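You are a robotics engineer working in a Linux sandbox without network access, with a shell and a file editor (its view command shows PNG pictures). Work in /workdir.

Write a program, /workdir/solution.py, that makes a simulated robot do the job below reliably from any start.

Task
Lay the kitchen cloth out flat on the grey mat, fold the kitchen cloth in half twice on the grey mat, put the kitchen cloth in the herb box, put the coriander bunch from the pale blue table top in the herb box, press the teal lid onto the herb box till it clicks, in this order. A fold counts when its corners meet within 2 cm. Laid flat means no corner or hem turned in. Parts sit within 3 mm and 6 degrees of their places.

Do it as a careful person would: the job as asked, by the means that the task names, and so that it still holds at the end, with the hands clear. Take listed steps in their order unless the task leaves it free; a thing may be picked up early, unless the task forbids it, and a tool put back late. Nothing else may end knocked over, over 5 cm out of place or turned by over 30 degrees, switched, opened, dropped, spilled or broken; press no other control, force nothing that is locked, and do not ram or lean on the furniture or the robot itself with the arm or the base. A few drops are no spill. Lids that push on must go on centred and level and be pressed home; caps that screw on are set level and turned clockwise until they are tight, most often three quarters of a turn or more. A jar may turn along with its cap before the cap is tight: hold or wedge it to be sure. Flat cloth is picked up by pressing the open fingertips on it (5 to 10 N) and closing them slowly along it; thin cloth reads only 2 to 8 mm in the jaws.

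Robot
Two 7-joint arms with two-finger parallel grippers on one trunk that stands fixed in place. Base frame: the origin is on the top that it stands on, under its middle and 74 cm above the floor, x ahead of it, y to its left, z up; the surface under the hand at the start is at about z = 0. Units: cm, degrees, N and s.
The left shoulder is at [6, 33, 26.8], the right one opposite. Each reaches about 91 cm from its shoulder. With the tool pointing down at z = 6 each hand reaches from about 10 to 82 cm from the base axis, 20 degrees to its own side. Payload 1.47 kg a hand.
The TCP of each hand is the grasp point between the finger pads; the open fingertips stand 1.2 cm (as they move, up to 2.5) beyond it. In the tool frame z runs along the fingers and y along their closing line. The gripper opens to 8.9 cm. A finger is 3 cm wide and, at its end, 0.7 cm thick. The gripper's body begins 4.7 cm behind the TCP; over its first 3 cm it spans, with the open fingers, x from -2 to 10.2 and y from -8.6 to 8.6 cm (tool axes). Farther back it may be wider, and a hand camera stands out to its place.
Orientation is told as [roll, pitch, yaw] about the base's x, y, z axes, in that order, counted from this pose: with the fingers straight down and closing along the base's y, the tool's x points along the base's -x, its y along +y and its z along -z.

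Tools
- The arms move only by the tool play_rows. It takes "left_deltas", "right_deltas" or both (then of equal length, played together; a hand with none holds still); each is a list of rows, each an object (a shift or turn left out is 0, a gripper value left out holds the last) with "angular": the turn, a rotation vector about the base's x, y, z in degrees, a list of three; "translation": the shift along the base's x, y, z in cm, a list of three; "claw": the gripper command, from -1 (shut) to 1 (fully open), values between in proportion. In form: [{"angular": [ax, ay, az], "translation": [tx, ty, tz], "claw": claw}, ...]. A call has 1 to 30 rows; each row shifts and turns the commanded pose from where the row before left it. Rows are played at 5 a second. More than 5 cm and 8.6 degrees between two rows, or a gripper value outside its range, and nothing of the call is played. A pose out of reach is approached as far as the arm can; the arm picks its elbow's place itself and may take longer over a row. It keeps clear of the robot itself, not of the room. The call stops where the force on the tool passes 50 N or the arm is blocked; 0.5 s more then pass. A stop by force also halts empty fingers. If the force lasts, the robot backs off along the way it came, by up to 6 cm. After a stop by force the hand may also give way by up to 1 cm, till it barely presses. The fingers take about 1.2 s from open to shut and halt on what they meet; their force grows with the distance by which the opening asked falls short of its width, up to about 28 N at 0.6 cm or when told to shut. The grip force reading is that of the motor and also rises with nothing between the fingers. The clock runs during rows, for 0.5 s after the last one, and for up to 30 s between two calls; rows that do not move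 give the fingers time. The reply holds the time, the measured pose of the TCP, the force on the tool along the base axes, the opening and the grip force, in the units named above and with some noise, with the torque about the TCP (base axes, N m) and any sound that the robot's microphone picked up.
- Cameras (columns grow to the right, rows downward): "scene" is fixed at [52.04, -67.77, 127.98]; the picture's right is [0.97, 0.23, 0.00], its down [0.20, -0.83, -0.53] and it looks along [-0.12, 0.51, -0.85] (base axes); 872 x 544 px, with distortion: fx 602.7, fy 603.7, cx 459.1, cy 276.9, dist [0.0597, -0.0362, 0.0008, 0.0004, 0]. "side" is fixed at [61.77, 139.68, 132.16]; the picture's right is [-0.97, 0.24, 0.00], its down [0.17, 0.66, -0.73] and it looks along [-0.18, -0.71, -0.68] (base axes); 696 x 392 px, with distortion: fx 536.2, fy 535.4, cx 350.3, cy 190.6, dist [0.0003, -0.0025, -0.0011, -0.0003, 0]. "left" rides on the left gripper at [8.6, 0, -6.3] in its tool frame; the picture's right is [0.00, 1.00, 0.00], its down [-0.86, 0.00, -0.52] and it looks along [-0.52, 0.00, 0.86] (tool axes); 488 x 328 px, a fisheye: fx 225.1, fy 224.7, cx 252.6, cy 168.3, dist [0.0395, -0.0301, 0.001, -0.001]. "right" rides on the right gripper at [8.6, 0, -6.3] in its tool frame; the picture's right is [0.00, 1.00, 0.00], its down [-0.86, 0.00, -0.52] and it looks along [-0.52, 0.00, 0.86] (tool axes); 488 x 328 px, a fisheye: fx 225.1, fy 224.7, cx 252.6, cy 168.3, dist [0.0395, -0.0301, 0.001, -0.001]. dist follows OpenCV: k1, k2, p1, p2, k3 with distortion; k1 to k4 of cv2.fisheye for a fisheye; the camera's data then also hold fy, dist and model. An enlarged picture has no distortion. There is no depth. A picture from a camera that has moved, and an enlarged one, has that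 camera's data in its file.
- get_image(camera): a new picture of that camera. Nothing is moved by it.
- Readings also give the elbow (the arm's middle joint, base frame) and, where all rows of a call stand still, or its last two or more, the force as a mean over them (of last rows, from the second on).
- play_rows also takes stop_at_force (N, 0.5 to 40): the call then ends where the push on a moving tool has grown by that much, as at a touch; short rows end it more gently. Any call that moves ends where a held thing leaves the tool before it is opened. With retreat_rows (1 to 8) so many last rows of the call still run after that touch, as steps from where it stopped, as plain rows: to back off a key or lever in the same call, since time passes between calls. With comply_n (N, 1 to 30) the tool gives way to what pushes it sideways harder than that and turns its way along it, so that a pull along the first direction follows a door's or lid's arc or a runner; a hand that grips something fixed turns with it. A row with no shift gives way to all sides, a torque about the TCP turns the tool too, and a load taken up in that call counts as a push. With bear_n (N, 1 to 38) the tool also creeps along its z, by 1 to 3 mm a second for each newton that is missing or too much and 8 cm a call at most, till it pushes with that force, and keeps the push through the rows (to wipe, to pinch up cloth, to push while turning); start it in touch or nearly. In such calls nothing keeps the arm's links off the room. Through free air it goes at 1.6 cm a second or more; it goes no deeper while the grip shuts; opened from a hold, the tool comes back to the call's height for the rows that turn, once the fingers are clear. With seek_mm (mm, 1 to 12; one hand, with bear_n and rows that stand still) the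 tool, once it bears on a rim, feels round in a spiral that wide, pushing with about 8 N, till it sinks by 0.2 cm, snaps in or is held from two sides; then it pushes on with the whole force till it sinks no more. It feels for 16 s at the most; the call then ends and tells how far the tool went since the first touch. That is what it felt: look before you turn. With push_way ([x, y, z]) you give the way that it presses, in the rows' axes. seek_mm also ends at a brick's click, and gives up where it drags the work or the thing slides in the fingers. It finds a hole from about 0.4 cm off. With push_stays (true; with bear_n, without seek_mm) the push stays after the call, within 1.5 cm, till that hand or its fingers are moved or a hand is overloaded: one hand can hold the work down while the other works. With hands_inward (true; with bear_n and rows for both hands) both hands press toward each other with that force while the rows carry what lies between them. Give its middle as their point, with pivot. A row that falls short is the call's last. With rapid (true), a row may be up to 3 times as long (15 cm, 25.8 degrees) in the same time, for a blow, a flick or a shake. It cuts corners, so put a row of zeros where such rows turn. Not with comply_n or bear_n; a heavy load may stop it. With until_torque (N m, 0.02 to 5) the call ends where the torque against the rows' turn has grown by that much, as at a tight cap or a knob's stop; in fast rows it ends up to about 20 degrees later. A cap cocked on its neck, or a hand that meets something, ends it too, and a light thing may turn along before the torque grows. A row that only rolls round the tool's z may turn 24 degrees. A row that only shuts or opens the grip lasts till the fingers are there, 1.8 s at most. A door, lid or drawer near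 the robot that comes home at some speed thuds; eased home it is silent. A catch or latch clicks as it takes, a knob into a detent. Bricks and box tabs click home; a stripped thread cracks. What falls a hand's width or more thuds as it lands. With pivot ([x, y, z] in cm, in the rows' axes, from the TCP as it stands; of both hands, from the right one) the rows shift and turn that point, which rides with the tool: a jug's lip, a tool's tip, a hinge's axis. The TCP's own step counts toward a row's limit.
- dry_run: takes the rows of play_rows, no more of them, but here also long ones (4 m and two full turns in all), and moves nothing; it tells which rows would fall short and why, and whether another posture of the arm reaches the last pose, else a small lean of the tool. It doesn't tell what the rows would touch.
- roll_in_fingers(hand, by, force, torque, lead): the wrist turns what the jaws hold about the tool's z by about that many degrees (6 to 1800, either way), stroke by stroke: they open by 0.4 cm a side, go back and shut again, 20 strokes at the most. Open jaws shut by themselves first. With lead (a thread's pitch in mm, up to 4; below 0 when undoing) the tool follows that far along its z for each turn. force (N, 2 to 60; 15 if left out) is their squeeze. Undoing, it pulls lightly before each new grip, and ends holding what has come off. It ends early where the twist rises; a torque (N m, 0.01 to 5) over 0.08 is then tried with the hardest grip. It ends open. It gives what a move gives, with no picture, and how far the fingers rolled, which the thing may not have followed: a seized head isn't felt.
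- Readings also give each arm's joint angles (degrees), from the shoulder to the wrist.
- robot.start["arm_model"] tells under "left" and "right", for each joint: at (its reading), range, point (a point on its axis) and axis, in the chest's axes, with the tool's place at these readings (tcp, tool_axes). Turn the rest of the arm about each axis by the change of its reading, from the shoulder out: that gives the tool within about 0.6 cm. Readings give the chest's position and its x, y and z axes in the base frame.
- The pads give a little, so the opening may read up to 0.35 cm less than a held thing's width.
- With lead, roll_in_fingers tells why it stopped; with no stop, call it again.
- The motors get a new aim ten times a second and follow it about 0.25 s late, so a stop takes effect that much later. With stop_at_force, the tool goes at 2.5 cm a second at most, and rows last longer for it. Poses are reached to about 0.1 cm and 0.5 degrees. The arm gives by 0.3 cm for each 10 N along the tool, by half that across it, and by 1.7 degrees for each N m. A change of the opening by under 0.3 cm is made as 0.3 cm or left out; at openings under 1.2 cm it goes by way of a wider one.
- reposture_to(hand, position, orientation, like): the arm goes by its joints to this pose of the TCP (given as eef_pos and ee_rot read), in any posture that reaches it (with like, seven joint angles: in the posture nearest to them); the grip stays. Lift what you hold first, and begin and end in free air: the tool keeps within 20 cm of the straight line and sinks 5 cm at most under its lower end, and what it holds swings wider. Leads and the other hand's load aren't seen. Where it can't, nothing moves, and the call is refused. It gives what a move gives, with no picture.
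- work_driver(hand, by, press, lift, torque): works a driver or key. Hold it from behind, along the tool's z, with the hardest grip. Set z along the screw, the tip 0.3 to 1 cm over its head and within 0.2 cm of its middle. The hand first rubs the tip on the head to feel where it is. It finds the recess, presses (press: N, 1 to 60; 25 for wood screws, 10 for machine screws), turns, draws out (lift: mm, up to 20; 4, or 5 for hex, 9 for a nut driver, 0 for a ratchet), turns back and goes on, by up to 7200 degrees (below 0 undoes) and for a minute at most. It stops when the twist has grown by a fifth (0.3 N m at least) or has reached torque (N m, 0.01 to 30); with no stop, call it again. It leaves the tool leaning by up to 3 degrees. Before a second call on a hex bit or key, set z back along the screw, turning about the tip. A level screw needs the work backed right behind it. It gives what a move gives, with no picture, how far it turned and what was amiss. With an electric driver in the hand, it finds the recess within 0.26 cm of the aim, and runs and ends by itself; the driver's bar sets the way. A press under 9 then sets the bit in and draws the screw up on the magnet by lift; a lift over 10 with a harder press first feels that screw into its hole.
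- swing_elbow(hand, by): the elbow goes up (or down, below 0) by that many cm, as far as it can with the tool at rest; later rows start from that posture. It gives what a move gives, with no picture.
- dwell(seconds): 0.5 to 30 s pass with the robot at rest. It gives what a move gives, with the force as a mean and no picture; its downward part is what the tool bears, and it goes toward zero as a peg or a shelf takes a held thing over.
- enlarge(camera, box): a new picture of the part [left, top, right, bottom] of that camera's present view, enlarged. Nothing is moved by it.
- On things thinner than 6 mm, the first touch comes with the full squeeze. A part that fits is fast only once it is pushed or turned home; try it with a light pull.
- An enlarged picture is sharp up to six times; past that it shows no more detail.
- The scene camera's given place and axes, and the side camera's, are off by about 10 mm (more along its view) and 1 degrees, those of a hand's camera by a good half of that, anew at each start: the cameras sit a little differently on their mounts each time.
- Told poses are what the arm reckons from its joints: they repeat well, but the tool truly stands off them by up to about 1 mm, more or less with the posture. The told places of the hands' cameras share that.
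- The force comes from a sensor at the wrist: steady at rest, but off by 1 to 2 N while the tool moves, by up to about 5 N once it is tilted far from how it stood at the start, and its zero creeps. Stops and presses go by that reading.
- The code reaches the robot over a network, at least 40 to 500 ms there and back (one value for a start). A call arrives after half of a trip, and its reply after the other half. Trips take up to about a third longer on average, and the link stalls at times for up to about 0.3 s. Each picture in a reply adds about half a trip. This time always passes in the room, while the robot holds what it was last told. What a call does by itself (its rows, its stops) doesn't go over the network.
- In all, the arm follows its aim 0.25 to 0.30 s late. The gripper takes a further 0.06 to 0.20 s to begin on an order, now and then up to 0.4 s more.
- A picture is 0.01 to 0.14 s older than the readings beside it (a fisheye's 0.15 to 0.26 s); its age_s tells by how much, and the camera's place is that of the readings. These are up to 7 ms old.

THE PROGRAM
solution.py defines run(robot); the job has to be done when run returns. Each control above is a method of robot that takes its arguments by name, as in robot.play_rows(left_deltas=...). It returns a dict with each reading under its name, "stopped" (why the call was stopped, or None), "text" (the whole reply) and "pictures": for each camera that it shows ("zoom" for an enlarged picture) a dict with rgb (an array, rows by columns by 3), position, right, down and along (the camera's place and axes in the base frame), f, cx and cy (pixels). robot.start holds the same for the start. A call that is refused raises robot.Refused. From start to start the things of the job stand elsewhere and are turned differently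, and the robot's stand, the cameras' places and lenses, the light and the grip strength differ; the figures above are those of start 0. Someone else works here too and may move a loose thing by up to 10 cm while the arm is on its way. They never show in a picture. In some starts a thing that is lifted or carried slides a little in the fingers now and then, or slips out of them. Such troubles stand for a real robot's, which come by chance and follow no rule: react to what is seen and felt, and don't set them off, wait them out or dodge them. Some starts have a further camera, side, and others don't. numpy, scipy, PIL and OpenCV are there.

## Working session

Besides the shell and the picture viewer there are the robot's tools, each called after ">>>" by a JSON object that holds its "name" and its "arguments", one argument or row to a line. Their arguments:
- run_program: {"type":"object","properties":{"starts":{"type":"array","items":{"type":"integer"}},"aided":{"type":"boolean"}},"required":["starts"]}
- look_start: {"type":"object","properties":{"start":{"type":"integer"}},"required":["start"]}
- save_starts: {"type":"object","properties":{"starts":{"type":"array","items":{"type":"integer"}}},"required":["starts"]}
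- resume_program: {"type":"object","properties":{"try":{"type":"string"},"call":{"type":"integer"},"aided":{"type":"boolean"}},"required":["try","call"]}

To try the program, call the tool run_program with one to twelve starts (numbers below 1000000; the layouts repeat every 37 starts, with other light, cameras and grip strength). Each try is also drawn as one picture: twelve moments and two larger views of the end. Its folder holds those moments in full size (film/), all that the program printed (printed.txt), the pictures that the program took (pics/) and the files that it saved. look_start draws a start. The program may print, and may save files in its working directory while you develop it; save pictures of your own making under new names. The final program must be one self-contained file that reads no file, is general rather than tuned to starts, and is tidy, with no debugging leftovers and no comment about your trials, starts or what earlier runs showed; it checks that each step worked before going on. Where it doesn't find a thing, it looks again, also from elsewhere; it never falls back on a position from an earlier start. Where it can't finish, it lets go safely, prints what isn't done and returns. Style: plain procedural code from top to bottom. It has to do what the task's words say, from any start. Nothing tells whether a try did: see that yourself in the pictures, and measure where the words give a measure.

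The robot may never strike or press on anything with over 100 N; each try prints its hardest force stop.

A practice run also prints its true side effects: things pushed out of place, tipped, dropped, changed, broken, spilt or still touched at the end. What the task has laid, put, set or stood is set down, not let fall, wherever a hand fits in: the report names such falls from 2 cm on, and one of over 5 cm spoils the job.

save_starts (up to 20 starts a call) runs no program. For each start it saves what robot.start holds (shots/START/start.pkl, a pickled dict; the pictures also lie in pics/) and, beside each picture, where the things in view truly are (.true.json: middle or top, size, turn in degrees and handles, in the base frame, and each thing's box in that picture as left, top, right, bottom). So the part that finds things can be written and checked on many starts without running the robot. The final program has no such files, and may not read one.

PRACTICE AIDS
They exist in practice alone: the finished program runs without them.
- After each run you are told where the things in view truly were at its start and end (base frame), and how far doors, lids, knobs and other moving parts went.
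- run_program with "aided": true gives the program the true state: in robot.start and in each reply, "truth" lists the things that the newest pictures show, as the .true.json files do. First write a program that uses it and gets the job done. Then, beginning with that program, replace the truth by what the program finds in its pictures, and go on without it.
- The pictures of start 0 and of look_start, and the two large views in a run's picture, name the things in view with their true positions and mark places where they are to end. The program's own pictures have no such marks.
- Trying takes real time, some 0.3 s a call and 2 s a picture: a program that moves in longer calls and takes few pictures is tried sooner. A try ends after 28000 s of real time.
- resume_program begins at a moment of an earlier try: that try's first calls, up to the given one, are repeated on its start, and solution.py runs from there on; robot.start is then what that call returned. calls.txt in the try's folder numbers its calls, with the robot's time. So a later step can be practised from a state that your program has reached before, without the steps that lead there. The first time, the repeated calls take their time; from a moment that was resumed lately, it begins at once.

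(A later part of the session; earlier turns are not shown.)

```bash
cd /workdir/dev; wc -l *.py; cat core.py
```

```text
    35 air0.py
    45 batch.py
   553 cloth.py
   486 cloth_v2.py
   525 cloth_v3.py
   528 cloth_v4.py
   541 cloth_v5.py
   455 core.py
    72 dbg.py
    54 drive.py
    64 exp.py
    14 feas.py
    41 folds.py
    39 folds_v1.py
    21 hang.py
    34 kin.py
     4 last.py
    74 lib0.py
     7 ls.py
    10 mont.py
    17 notip.py
   295 old_cloth.py
   422 old_core.py
    17 pick.py
    12 quad.py
    13 shapes.py
    22 show.py
    94 sight.py
    53 study.py
    24 tb.py
   233 things.py
    24 tipeval.py
    27 tipsdbg.py
    25 tipshow.py
    17 tri.py
    10 tri2.py
    19 vtest.py
    44 x0.py
    28 x1.py
    13 zoomc.py
  5011 total
import cv2
import numpy as np
from scipy import ndimage, optimize
from scipy.spatial.transform import Rotation

HANDS = ("left", "right")
DOWN = np.diag([-1.0, 1.0, -1.0])
WRIST = 24.7
FULL_WIDTH = 8.9
HAND_BALLS = np.array([[0, 0, 0.5, 2.8], [0, 3, -6, 4.0], [0, -3, -6, 4.0], [8.6, 0, -6.3, 2.8], [-0.5, 0, -12, 5.5],
                       [0, 0, -19, 5.0], [0, 0, -25, 5.5]])
STILL = {"translation": [0.0, 0.0, 0.0]}
now = {}


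class Trouble(Exception):
    pass


class Clash(Trouble):
    pass


def unit(v):
    v = np.asarray(v, float)
    return v / max(np.linalg.norm(v), 1e-9)


def heading(v):
    return np.degrees(np.arctan2(v[1], v[0]))


def towards(angle):
    return np.array([np.cos(np.radians(angle)), np.sin(np.radians(angle))])


def wrap(angle, period=360.0):
    return (angle + period / 2) % period - period / 2


def axes_of(pose):
    lean = Rotation.from_rotvec([pose[5], -pose[4], 0], degrees=True)
    return (lean * Rotation.from_euler("z", pose[3], degrees=True)).as_matrix() @ DOWN


def shoulder(hand):
    return np.add(now["model"][hand]["point"][0], now["reading"]["chest position"])


def bearing(hand, xy):
    return heading(np.asarray(xy[:2]) - shoulder(hand)[:2])


def yaw_and_lean(turn):
    fingers = turn.apply([0, 0, -1.0])
    lean = unit(fingers[:2]) * np.degrees(np.arccos(np.clip(-fingers[2], -1, 1)))
    upright = Rotation.from_rotvec([lean[1], -lean[0], 0], degrees=True).inv() * turn
    return heading(upright.apply([1.0, 0, 0])), lean


def pose_of(hand):
    reading = now["reading"]
    place = np.array(reading[hand + "_eef_pos"], float)
    yaw, lean = yaw_and_lean(Rotation.from_euler("xyz", reading[hand + "_ee_rot"], degrees=True))
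    wrist = reading[hand + "_joint angles"][6] * np.sign(now["model"][hand]["axis"][6][2])
    guess = bearing(hand, place) + wrist - 180
    return np.r_[place, guess + wrap(yaw - guess), lean]


def span(hand, pose):
    fingers = axes_of(pose)[:, 2]
    arm = pose[:3] - WRIST * fingers - shoulder(hand)
    return np.linalg.norm(arm - 7.6 * unit(arm - fingers * (arm @ fingers)))


def aim(hand, xy, z, yaw, lean=(0, 0), period=360.0):
    middle = bearing(hand, xy) - 180
    pose = np.r_[xy[0], xy[1], z, middle + wrap(yaw - middle, period), lean]
    outward = towards(bearing(hand, xy))
    for _ in range(45):
        length = span(hand, pose)
        if 20 < length < 61:
            break
        pose[4:] += outward if length >= 61 else -outward
    return pose


def arm_balls(hand, pose):
    """Balls (x, y, z, radius) that cover the hand and the forearm, with the elbow up."""
    axes, base = axes_of(pose), shoulder(hand)
    arm = pose[:3] - WRIST * axes[:, 2] - base
    wrist = arm - 7.6 * unit(arm - axes[:, 2] * (arm @ axes[:, 2]))
    length = np.linalg.norm(wrist)
    along = np.clip((length ** 2 + 29.8 ** 2 - 35.1 ** 2) / (2 * length), -29.8, 29.8)
    elbow = unit(wrist) * along + unit([0, 0, 1] - unit(wrist) * unit(wrist)[2]) * np.sqrt(29.8 ** 2 - along ** 2)
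    forearm = np.c_[base + np.linspace(wrist, elbow, 5), np.full(5, 5.7)]
    return np.vstack([np.c_[pose[:3] + HAND_BALLS[:, :3] @ axes.T, HAND_BALLS[:, 3]], forearm])


def gap_between(first, second):
    return np.min(np.linalg.norm(first[:, None, :3] - second[None, :, :3], axis=2) - first[:, 3:] - second[:, 3])


def clearance(left_poses, right_poses):
    return min(gap_between(arm_balls("left", left), arm_balls("right", right))
               for left, right in zip(left_poses, right_poses))


def strain(hand, pose):
    """How awkward a pose is: 0 for an easy one, 1 and more for one to avoid."""
    twist = max(0, abs(pose[3] - bearing(hand, pose) + 180) - 100) / 35
    return twist ** 2 + np.abs(axes_of(pose)[2, :2]) @ [1.5, 5]


def raised(pose, z):
    return np.r_[pose[:2], z, pose[3:]]


def claw_for(width):
    return float(np.clip(2 * width / FULL_WIDTH - 1, -1, 1))


def play(rows, **options):
    count = len(next(iter(rows.values())))
    for first in range(0, count, 30):
        part = {hand + "_deltas": steps[first:first + 30] for hand, steps in rows.items()}
        now["reading"] = now["robot"].play_rows(**part, **options)
        if now["reading"]["stopped"]:
            break
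    return now["reading"]["stopped"]


def move(paths, speed=24.0, widths=None, **options):
    """Take the hands through their lists of poses in step."""
    count = max(map(len, paths.values()))
    paths = {hand: np.vstack([pose_of(hand), *path, *[path[-1]] * (count - len(path))]) for hand, path in paths.items()}
    legs = np.array([np.diff(path, axis=0) for path in paths.values()])
    turn = np.abs(legs[:, :, 3]) + np.linalg.norm(legs[:, :, 4:], axis=2)
    cost = np.maximum(np.linalg.norm(legs[:, :, :3], axis=2) * 5 / speed, turn / 8.3).max(axis=0)
    marks = np.r_[0, np.cumsum(cost + 1e-6)]
    ticks = np.linspace(0, marks[-1], int(np.ceil(marks[-1])) + 1)
    poses = {hand: np.stack([np.interp(ticks, marks, column) for column in path.T], axis=1)
             for hand, path in paths.items()}
    both = [poses.get(hand, [pose_of(hand)] * len(ticks)) for hand in HANDS]
    if clearance(*both) < min(0, clearance(both[0][:1], both[1][:1])) - 0.5:
        raise Clash("the arms are in each other's way")
    rows = {hand: [] for hand in paths}
    for hand in paths:
        for before, after in zip(poses[hand], poses[hand][1:]):
            turn = Rotation.from_matrix(axes_of(after) @ axes_of(before).T).as_rotvec(degrees=True)
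            row = {"translation": (after[:3] - before[:3]).tolist(), "angular": turn.tolist()}
            if widths and hand in widths:
                row["claw"] = claw_for(widths[hand])
            rows[hand].append(row)
    stopped = play(rows, **options)
    if stopped and "left the tool" in stopped and count == 1:
        move({hand: path[-1:] for hand, path in paths.items()}, speed, widths, **options)
    elif stopped and not options:
        raise Trouble(stopped)


def travel(goals, height=14.0, width=None):
    """Go up to a safe height, across, and down to the goal of each hand."""
    paths = {}
    for hand, goal in goals.items():
        here = pose_of(hand)
        start = here if here[2] > height else aim(hand, here, height, here[3], here[4:])
        end = goal if goal[2] > height else aim(hand, goal, height, goal[3], goal[4:])
        paths[hand] = [start, *way_round(hand, start, end), goal]
    widths = None if width is None else dict.fromkeys(goals, width)
    for first in (paths, *({hand: path} for hand, path in paths.items())):
        try:
            move(first, widths=widths)
        except Clash:
            continue
        for hand in paths.keys() - first.keys():
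            move({hand: paths[hand]}, widths=widths)
        return
    raise Clash("the arms are in each other's way")


def way_round(hand, start, end):
    """Poses from start to end that keep their distance from the hand's own shoulder."""
    base = shoulder(hand)[:2]
    least = min(24.0, *(np.linalg.norm(pose[:2] - base) for pose in (start, end)))
    poses = np.linspace(start, end, 7)[1:]
    for pose in poses:
        pose[:2] = base + unit(pose[:2] - base) * max(least, np.linalg.norm(pose[:2] - base))
    return poses


def set_jaws(hands, width):
    play({hand: [{"claw": claw_for(width)}] for hand in hands})


def rest(seconds):
    now["reading"] = now["robot"].dwell(seconds=seconds)


def backed(pose, distance):
    return np.r_[pose[:3] - distance * axes_of(pose)[:, 2], pose[3:]]


def width_of(hand):
    return now["reading"][hand + "_width"]


def force_on(hand):
    return np.array(now["reading"][hand + "_wrist_force"])


def joints_for(hand, pose):
    model = now["model"][hand]
    side = np.sign(model["axis"][0][2])
    angle = bearing(hand, pose)
    return [side * angle, 0, 0, 100, 0, 90, side * (angle - pose[3] - 180)]


def settle_posture(hand, pose):
    angles = Rotation.from_matrix(axes_of(pose) @ DOWN).as_euler("xyz", degrees=True)
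    now["reading"] = now["robot"].reposture_to(hand=hand, position=pose[:3].tolist(), orientation=angles.tolist(),
                                               like=[float(a) for a in joints_for(hand, pose)])


def project(picture, points):
    rays = np.asarray(points, float) - picture["position"]
    x, y, z = (rays @ picture[axis] for axis in ("right", "down", "along"))
    if picture.get("model") == "fisheye":
        radius = np.maximum(np.hypot(x, y), 1e-9)
        angle = np.arctan2(radius, z)
        scale = angle * np.polyval([*picture["dist"][3::-1], 1], angle ** 2) / radius
        scale = np.where(angle < 1.15, scale, 1e3)
        u, v = x * scale, y * scale
    else:
        z = np.maximum(z, 1e-3)
        u, v = x / z, y / z
        if picture.get("model") == "radial":
            k1, k2, p1, p2, k3 = picture["dist"]
            r2 = np.minimum(u * u + v * v, 2)
            gain = np.polyval([k3, k2, k1, 1], r2)
            u, v = u * gain + 2 * p1 * u * v + p2 * (r2 + 2 * u * u), v * gain + p1 * (r2 + 2 * v * v) + 2 * p2 * u * v
    return np.stack([picture["f"] * u + picture["cx"], picture.get("fy", picture["f"]) * v + picture["cy"]], axis=-1)


def snap(camera):
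    return now["robot"].get_image(camera=camera)["pictures"][camera]


CAMERA_IN_TOOL = np.array([8.6, 0.0, -6.3])
MAT_SIZE = (39.0, 35.0)
MAT_Z = 0.3


def corrected(picture, error=None):
    error = now["camera_error"][picture["hand"]] if error is None else error
    axes = np.stack([picture["right"], picture["down"], picture["along"]], axis=1)
    turned = axes @ Rotation.from_rotvec(error[3:], degrees=True).as_matrix()
    return dict(picture, position=picture["position"] + axes @ error[:3],
                right=turned[:, 0], down=turned[:, 1], along=turned[:, 2])


def sample(picture, points):
    """Colours at world points, and which of those points the picture shows."""
    pixels = project(picture, points).astype(np.float32)
    u, v = pixels[..., 0], pixels[..., 1]
    height, width = picture["rgb"].shape[:2]
    colours = cv2.remap(picture["rgb"].astype(np.float32), u, v, cv2.INTER_LINEAR, borderMode=cv2.BORDER_REPLICATE)
    rays = np.asarray(points, float) - picture["position"]
    side, low, deep = (rays @ picture[axis] for axis in ("right", "down", "along"))
    fingers = (low > 0.17 * deep) & (np.abs(side) > 0.35 * deep) | (low > 0.62 * deep)
    return colours, (u > 1) & (u < width - 2) & (v > 1) & (v < height - 2) & ~fingers


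def plane_view(picture, centre, half, step, origin, axes):
    """The picture laid out on a square of a plane; rows run along the plane's first axis and columns along its second."""
    ticks = np.arange(-half, half + step / 2, step)
    xy = np.stack(np.meshgrid(centre[0] + ticks, centre[1] + ticks, indexing="ij"), axis=-1)
    colours, seen = sample(picture, origin + xy @ axes)
    return {"rgb": colours, "seen": seen, "xy": xy, "step": step, "picture": picture}


def top_view(picture, centre, half, z, step):
    return plane_view(picture, centre, half, step, np.array([0, 0, z]), np.eye(3)[:2])


def tones(rgb):
    """Log brightness, red over blue, and red over green."""
    logs = np.log(rgb + 8.0)
    return logs.mean(axis=-1), logs[..., 0] - logs[..., 2], logs[..., 0] - logs[..., 1]


def frame_of(angle):
    return np.array([towards(angle), towards(angle + 90)])


def side_points(size, margin, spacing):
    """Points along the sides of a centred rectangle, their outward normals and the numbers of their sides."""
    points, normals, sides = [], [], []
    for side, normal in enumerate(np.array([[1.0, 0], [0, 1], [-1, 0], [0, -1]])):
        reach = size[1 - side % 2] / 2 - margin
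        for along in np.arange(-reach, reach + 1e-6, spacing):
            points.append(normal * size[side % 2] / 2 + along * np.abs(normal[::-1]))
            normals.append(normal)
            sides.append(side)
    return np.array(points), np.array(normals), np.array(sides)


def match_rectangle(view, field, size, gap):
    """Centre, turn and score of the rectangles across whose sides the field falls most evenly: one for each turn, best first."""
    step, found = view["step"], []
    points, normals, sides = side_points(size, 1.5, 1.5)
    pad = int(np.hypot(*size) / 2 / step + gap / step + 2)
    padded = np.pad(np.where(view["seen"], field, np.nan), pad, constant_values=np.nan).astype(np.float32)
    count = field.shape[0]
    for angle in range(0, 180, 3):
        totals = np.zeros((4, count, count), np.float32)
        inner = np.round((points - gap * normals) @ frame_of(angle) / step).astype(int) + pad
        outer = np.round((points + gap * normals) @ frame_of(angle) / step).astype(int) + pad
        for (a, b), (c, d), side in zip(inner, outer, sides):
            drop = padded[a:a + count, b:b + count] - padded[c:c + count, d:d + count]
            totals[side] += np.nan_to_num(np.clip(drop, -1, 1)) / np.sum(sides == side)
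        score = (totals.mean(axis=0) + totals.min(axis=0)) / 2
        index = np.unravel_index(np.argmax(score), score.shape)
        found.append((view["xy"][index], float(angle), float(score[index])))
    return sorted(found, key=lambda entry: -entry[2])


def edge_points(picture, field_of, centre, angle, size, z, reach, least):
    """World points at which the field falls most steeply across the sides of a rectangle, with their sides."""
    points, normals, sides = side_points(size, 2.5, 0.5)
    offsets = np.arange(-reach, reach + 0.01, 0.05)
    lines = centre + (points[:, None] + offsets[None, :, None] * normals[:, None]) @ frame_of(angle)
    colours, seen = sample(picture, np.dstack([lines, np.full(lines.shape[:2], z)]))
    field = ndimage.gaussian_filter1d(field_of(colours), 1.0, axis=0)
    fall = -ndimage.gaussian_filter1d(field, 4.0, axis=1, order=1) * 10
    peak = fall.argmax(axis=1)
    rows = np.arange(len(peak))
    good = seen.all(axis=1) & (fall[rows, peak] > least) & (peak > 2) & (peak < len(offsets) - 3)
    return np.c_[lines[rows, peak], np.full(len(rows), z)][good], sides[good]


def side_misfit(points, sides, centre, angle, size):
    local = (points[:, :2] - centre) @ frame_of(angle).T
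    return local[np.arange(len(sides)), sides % 2] * np.where(sides < 2, 1, -1) - np.asarray(size)[sides % 2] / 2


def softened(misfit, slack):
    """Misfits with the large ones played down, for a fit that stray points do not pull off."""
    return np.sign(misfit) * slack * np.sqrt(np.log1p((misfit / slack) ** 2))


def to_plane(picture, rays, z):
    """Where rays, given in the camera's own axes, meet the plane at height z."""
    ways = rays @ np.stack([picture["right"], picture["down"], picture["along"]])
    return picture["position"] + ways * ((z - picture["position"][2]) / ways[:, 2:])


def rays_to(picture, points):
    return (points - picture["position"]) @ np.stack([picture["right"], picture["down"], picture["along"]], axis=1)


def mat_field(rgb):
    """High on the dark grey of the mat and low on the pale blue around it."""
    light, warm, _ = tones(rgb)
    return (np.clip(warm, -0.5, 0.4) - light) / 0.25


def spot_mat(picture):
    view = top_view(picture, picture["position"], 60, MAT_Z, 0.8)
    field = cv2.GaussianBlur(mat_field(view["rgb"]), (0, 0), 0.6)
    return match_rectangle(view, field, MAT_SIZE, 1.3)[0]


def calibrate(pictures, centre, angle):
    """Fit the mat's rectangle and the mounting errors of both hand cameras to the mat's edges in several views."""
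    spread = np.tile([0.4, 0.4, 0.4, 0.5, 0.5, 0.5], 2)
    values = np.r_[centre, angle, MAT_SIZE, np.zeros(12)]

    def camera(picture, values):
        return corrected(picture, values[5:].reshape(2, 6)[HANDS.index(picture["hand"])])

    def misfit(values, edges, slack):
        off = np.concatenate([side_misfit(to_plane(camera(picture, values), rays, MAT_Z), sides, values[:2], values[2],
                                          values[3:5]) for picture, rays, sides in edges])
        return np.r_[softened(off, slack), 0.3 * values[5:] / spread, values[3:5] - MAT_SIZE]

    for reach, slack in ((3.0, 0.5), (1.4, 0.15), (0.8, 0.08)):
        edges = []
        for picture in pictures:
            view = camera(picture, values)
            points, sides = edge_points(view, mat_field, values[:2], values[2], values[3:5], MAT_Z, reach, 0.3)
            edges.append((picture, rays_to(view, points), sides))
        fit = optimize.least_squares(misfit, values, args=(edges, slack), x_scale="jac")
        values = fit.x
    now["camera_error"] = dict(zip(HANDS, values[5:].reshape(2, 6)))
    return {"centre": values[:2], "angle": values[2], "size": values[3:5], "misfit": np.median(np.abs(fit.fun))}


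def view_pose(hand, xy, height, yaw=180.0, lean=15.0):
    """A pose of the hand, as near as the arm gets, with its camera at this height over the place."""
    tilt = -lean * towards(yaw)
    offset = axes_of(np.r_[0, 0, 0, yaw, tilt]) @ CAMERA_IN_TOOL
    place = np.asarray(xy[:2]) - offset[:2]
    radius = np.linalg.norm(place - shoulder(hand)[:2])
    place = place + towards(bearing(hand, place)) * (np.clip(radius, 21, 68) - radius)
    return aim(hand, place, height - offset[2], yaw, tilt)


def shoot(hand, centre=None, half=None, z=0.0):
    """A picture from the hand's camera: all of its view, or enlarged on a square of the table."""
    if half is None:
        return dict(snap(hand), hand=hand)
    pose = pose_of(hand)
    axes = axes_of(pose)
    lens = dict(now["lenses"][hand], position=pose[:3] + axes @ CAMERA_IN_TOOL, right=axes[:, 1],
                down=axes @ [-0.856, 0, -0.516], along=axes @ [-0.516, 0, 0.856])
    ring = [[*(np.asarray(centre[:2]) + 1.05 * half * towards(angle)), z] for angle in range(0, 360, 15)]
    pixels = np.clip(project(lens, ring), 0, lens["rgb"].shape[1::-1])
    box = [int(v) for v in (*pixels.min(axis=0), *pixels.max(axis=0))]
    return dict(now["robot"].enlarge(camera=hand, box=box)["pictures"]["zoom"], hand=hand)


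def park_pose(hand, work=None):
    """A place for the idle hand, high beside the mat and clear of where the other one works."""
    middle = now["mat"]["centre"][1]
    work = middle if work is None else work[1]
    return aim(hand, [36, max(middle + 36, 42) if hand == "left" else min(middle - 36, work - 36, -10)], 33, -180)


def other(hand):
    return HANDS[1 - HANDS.index(hand)]


def look(hand, centre, half=None, z=MAT_Z, height=38.0, yaw=180.0):
    """Park the other hand, bring this one over the place and take a picture of it."""
    travel({other(hand): park_pose(other(hand), centre), hand: view_pose(hand, centre, height, yaw)}, width=FULL_WIDTH)
    return shoot(hand, centre, half, z)


def survey():
    """Bring both arms into a posture with the elbows up, find the mat and true up the hand cameras on its edges."""
    pictures = []
    for hand, y in (("left", 42), ("right", -10)):
        settle_posture(hand, aim(hand, [40, y], 45, -180, (20, 0)))
    for hand in HANDS:
        pictures.append(shoot(hand))
    centre, angle, score = max(map(spot_mat, pictures), key=lambda found: found[2])
    now["mat"] = {"centre": centre}
    views = []
    for hand in HANDS:
        middle = bearing(hand, centre) - 180
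        for turn, height in ((-100, 36), (0, 38), (100, 32)):
            views.append(look(hand, centre, 28, height=height, yaw=middle + turn))
    now["mat"] = calibrate(pictures + views, centre, angle)
    return pictures
```

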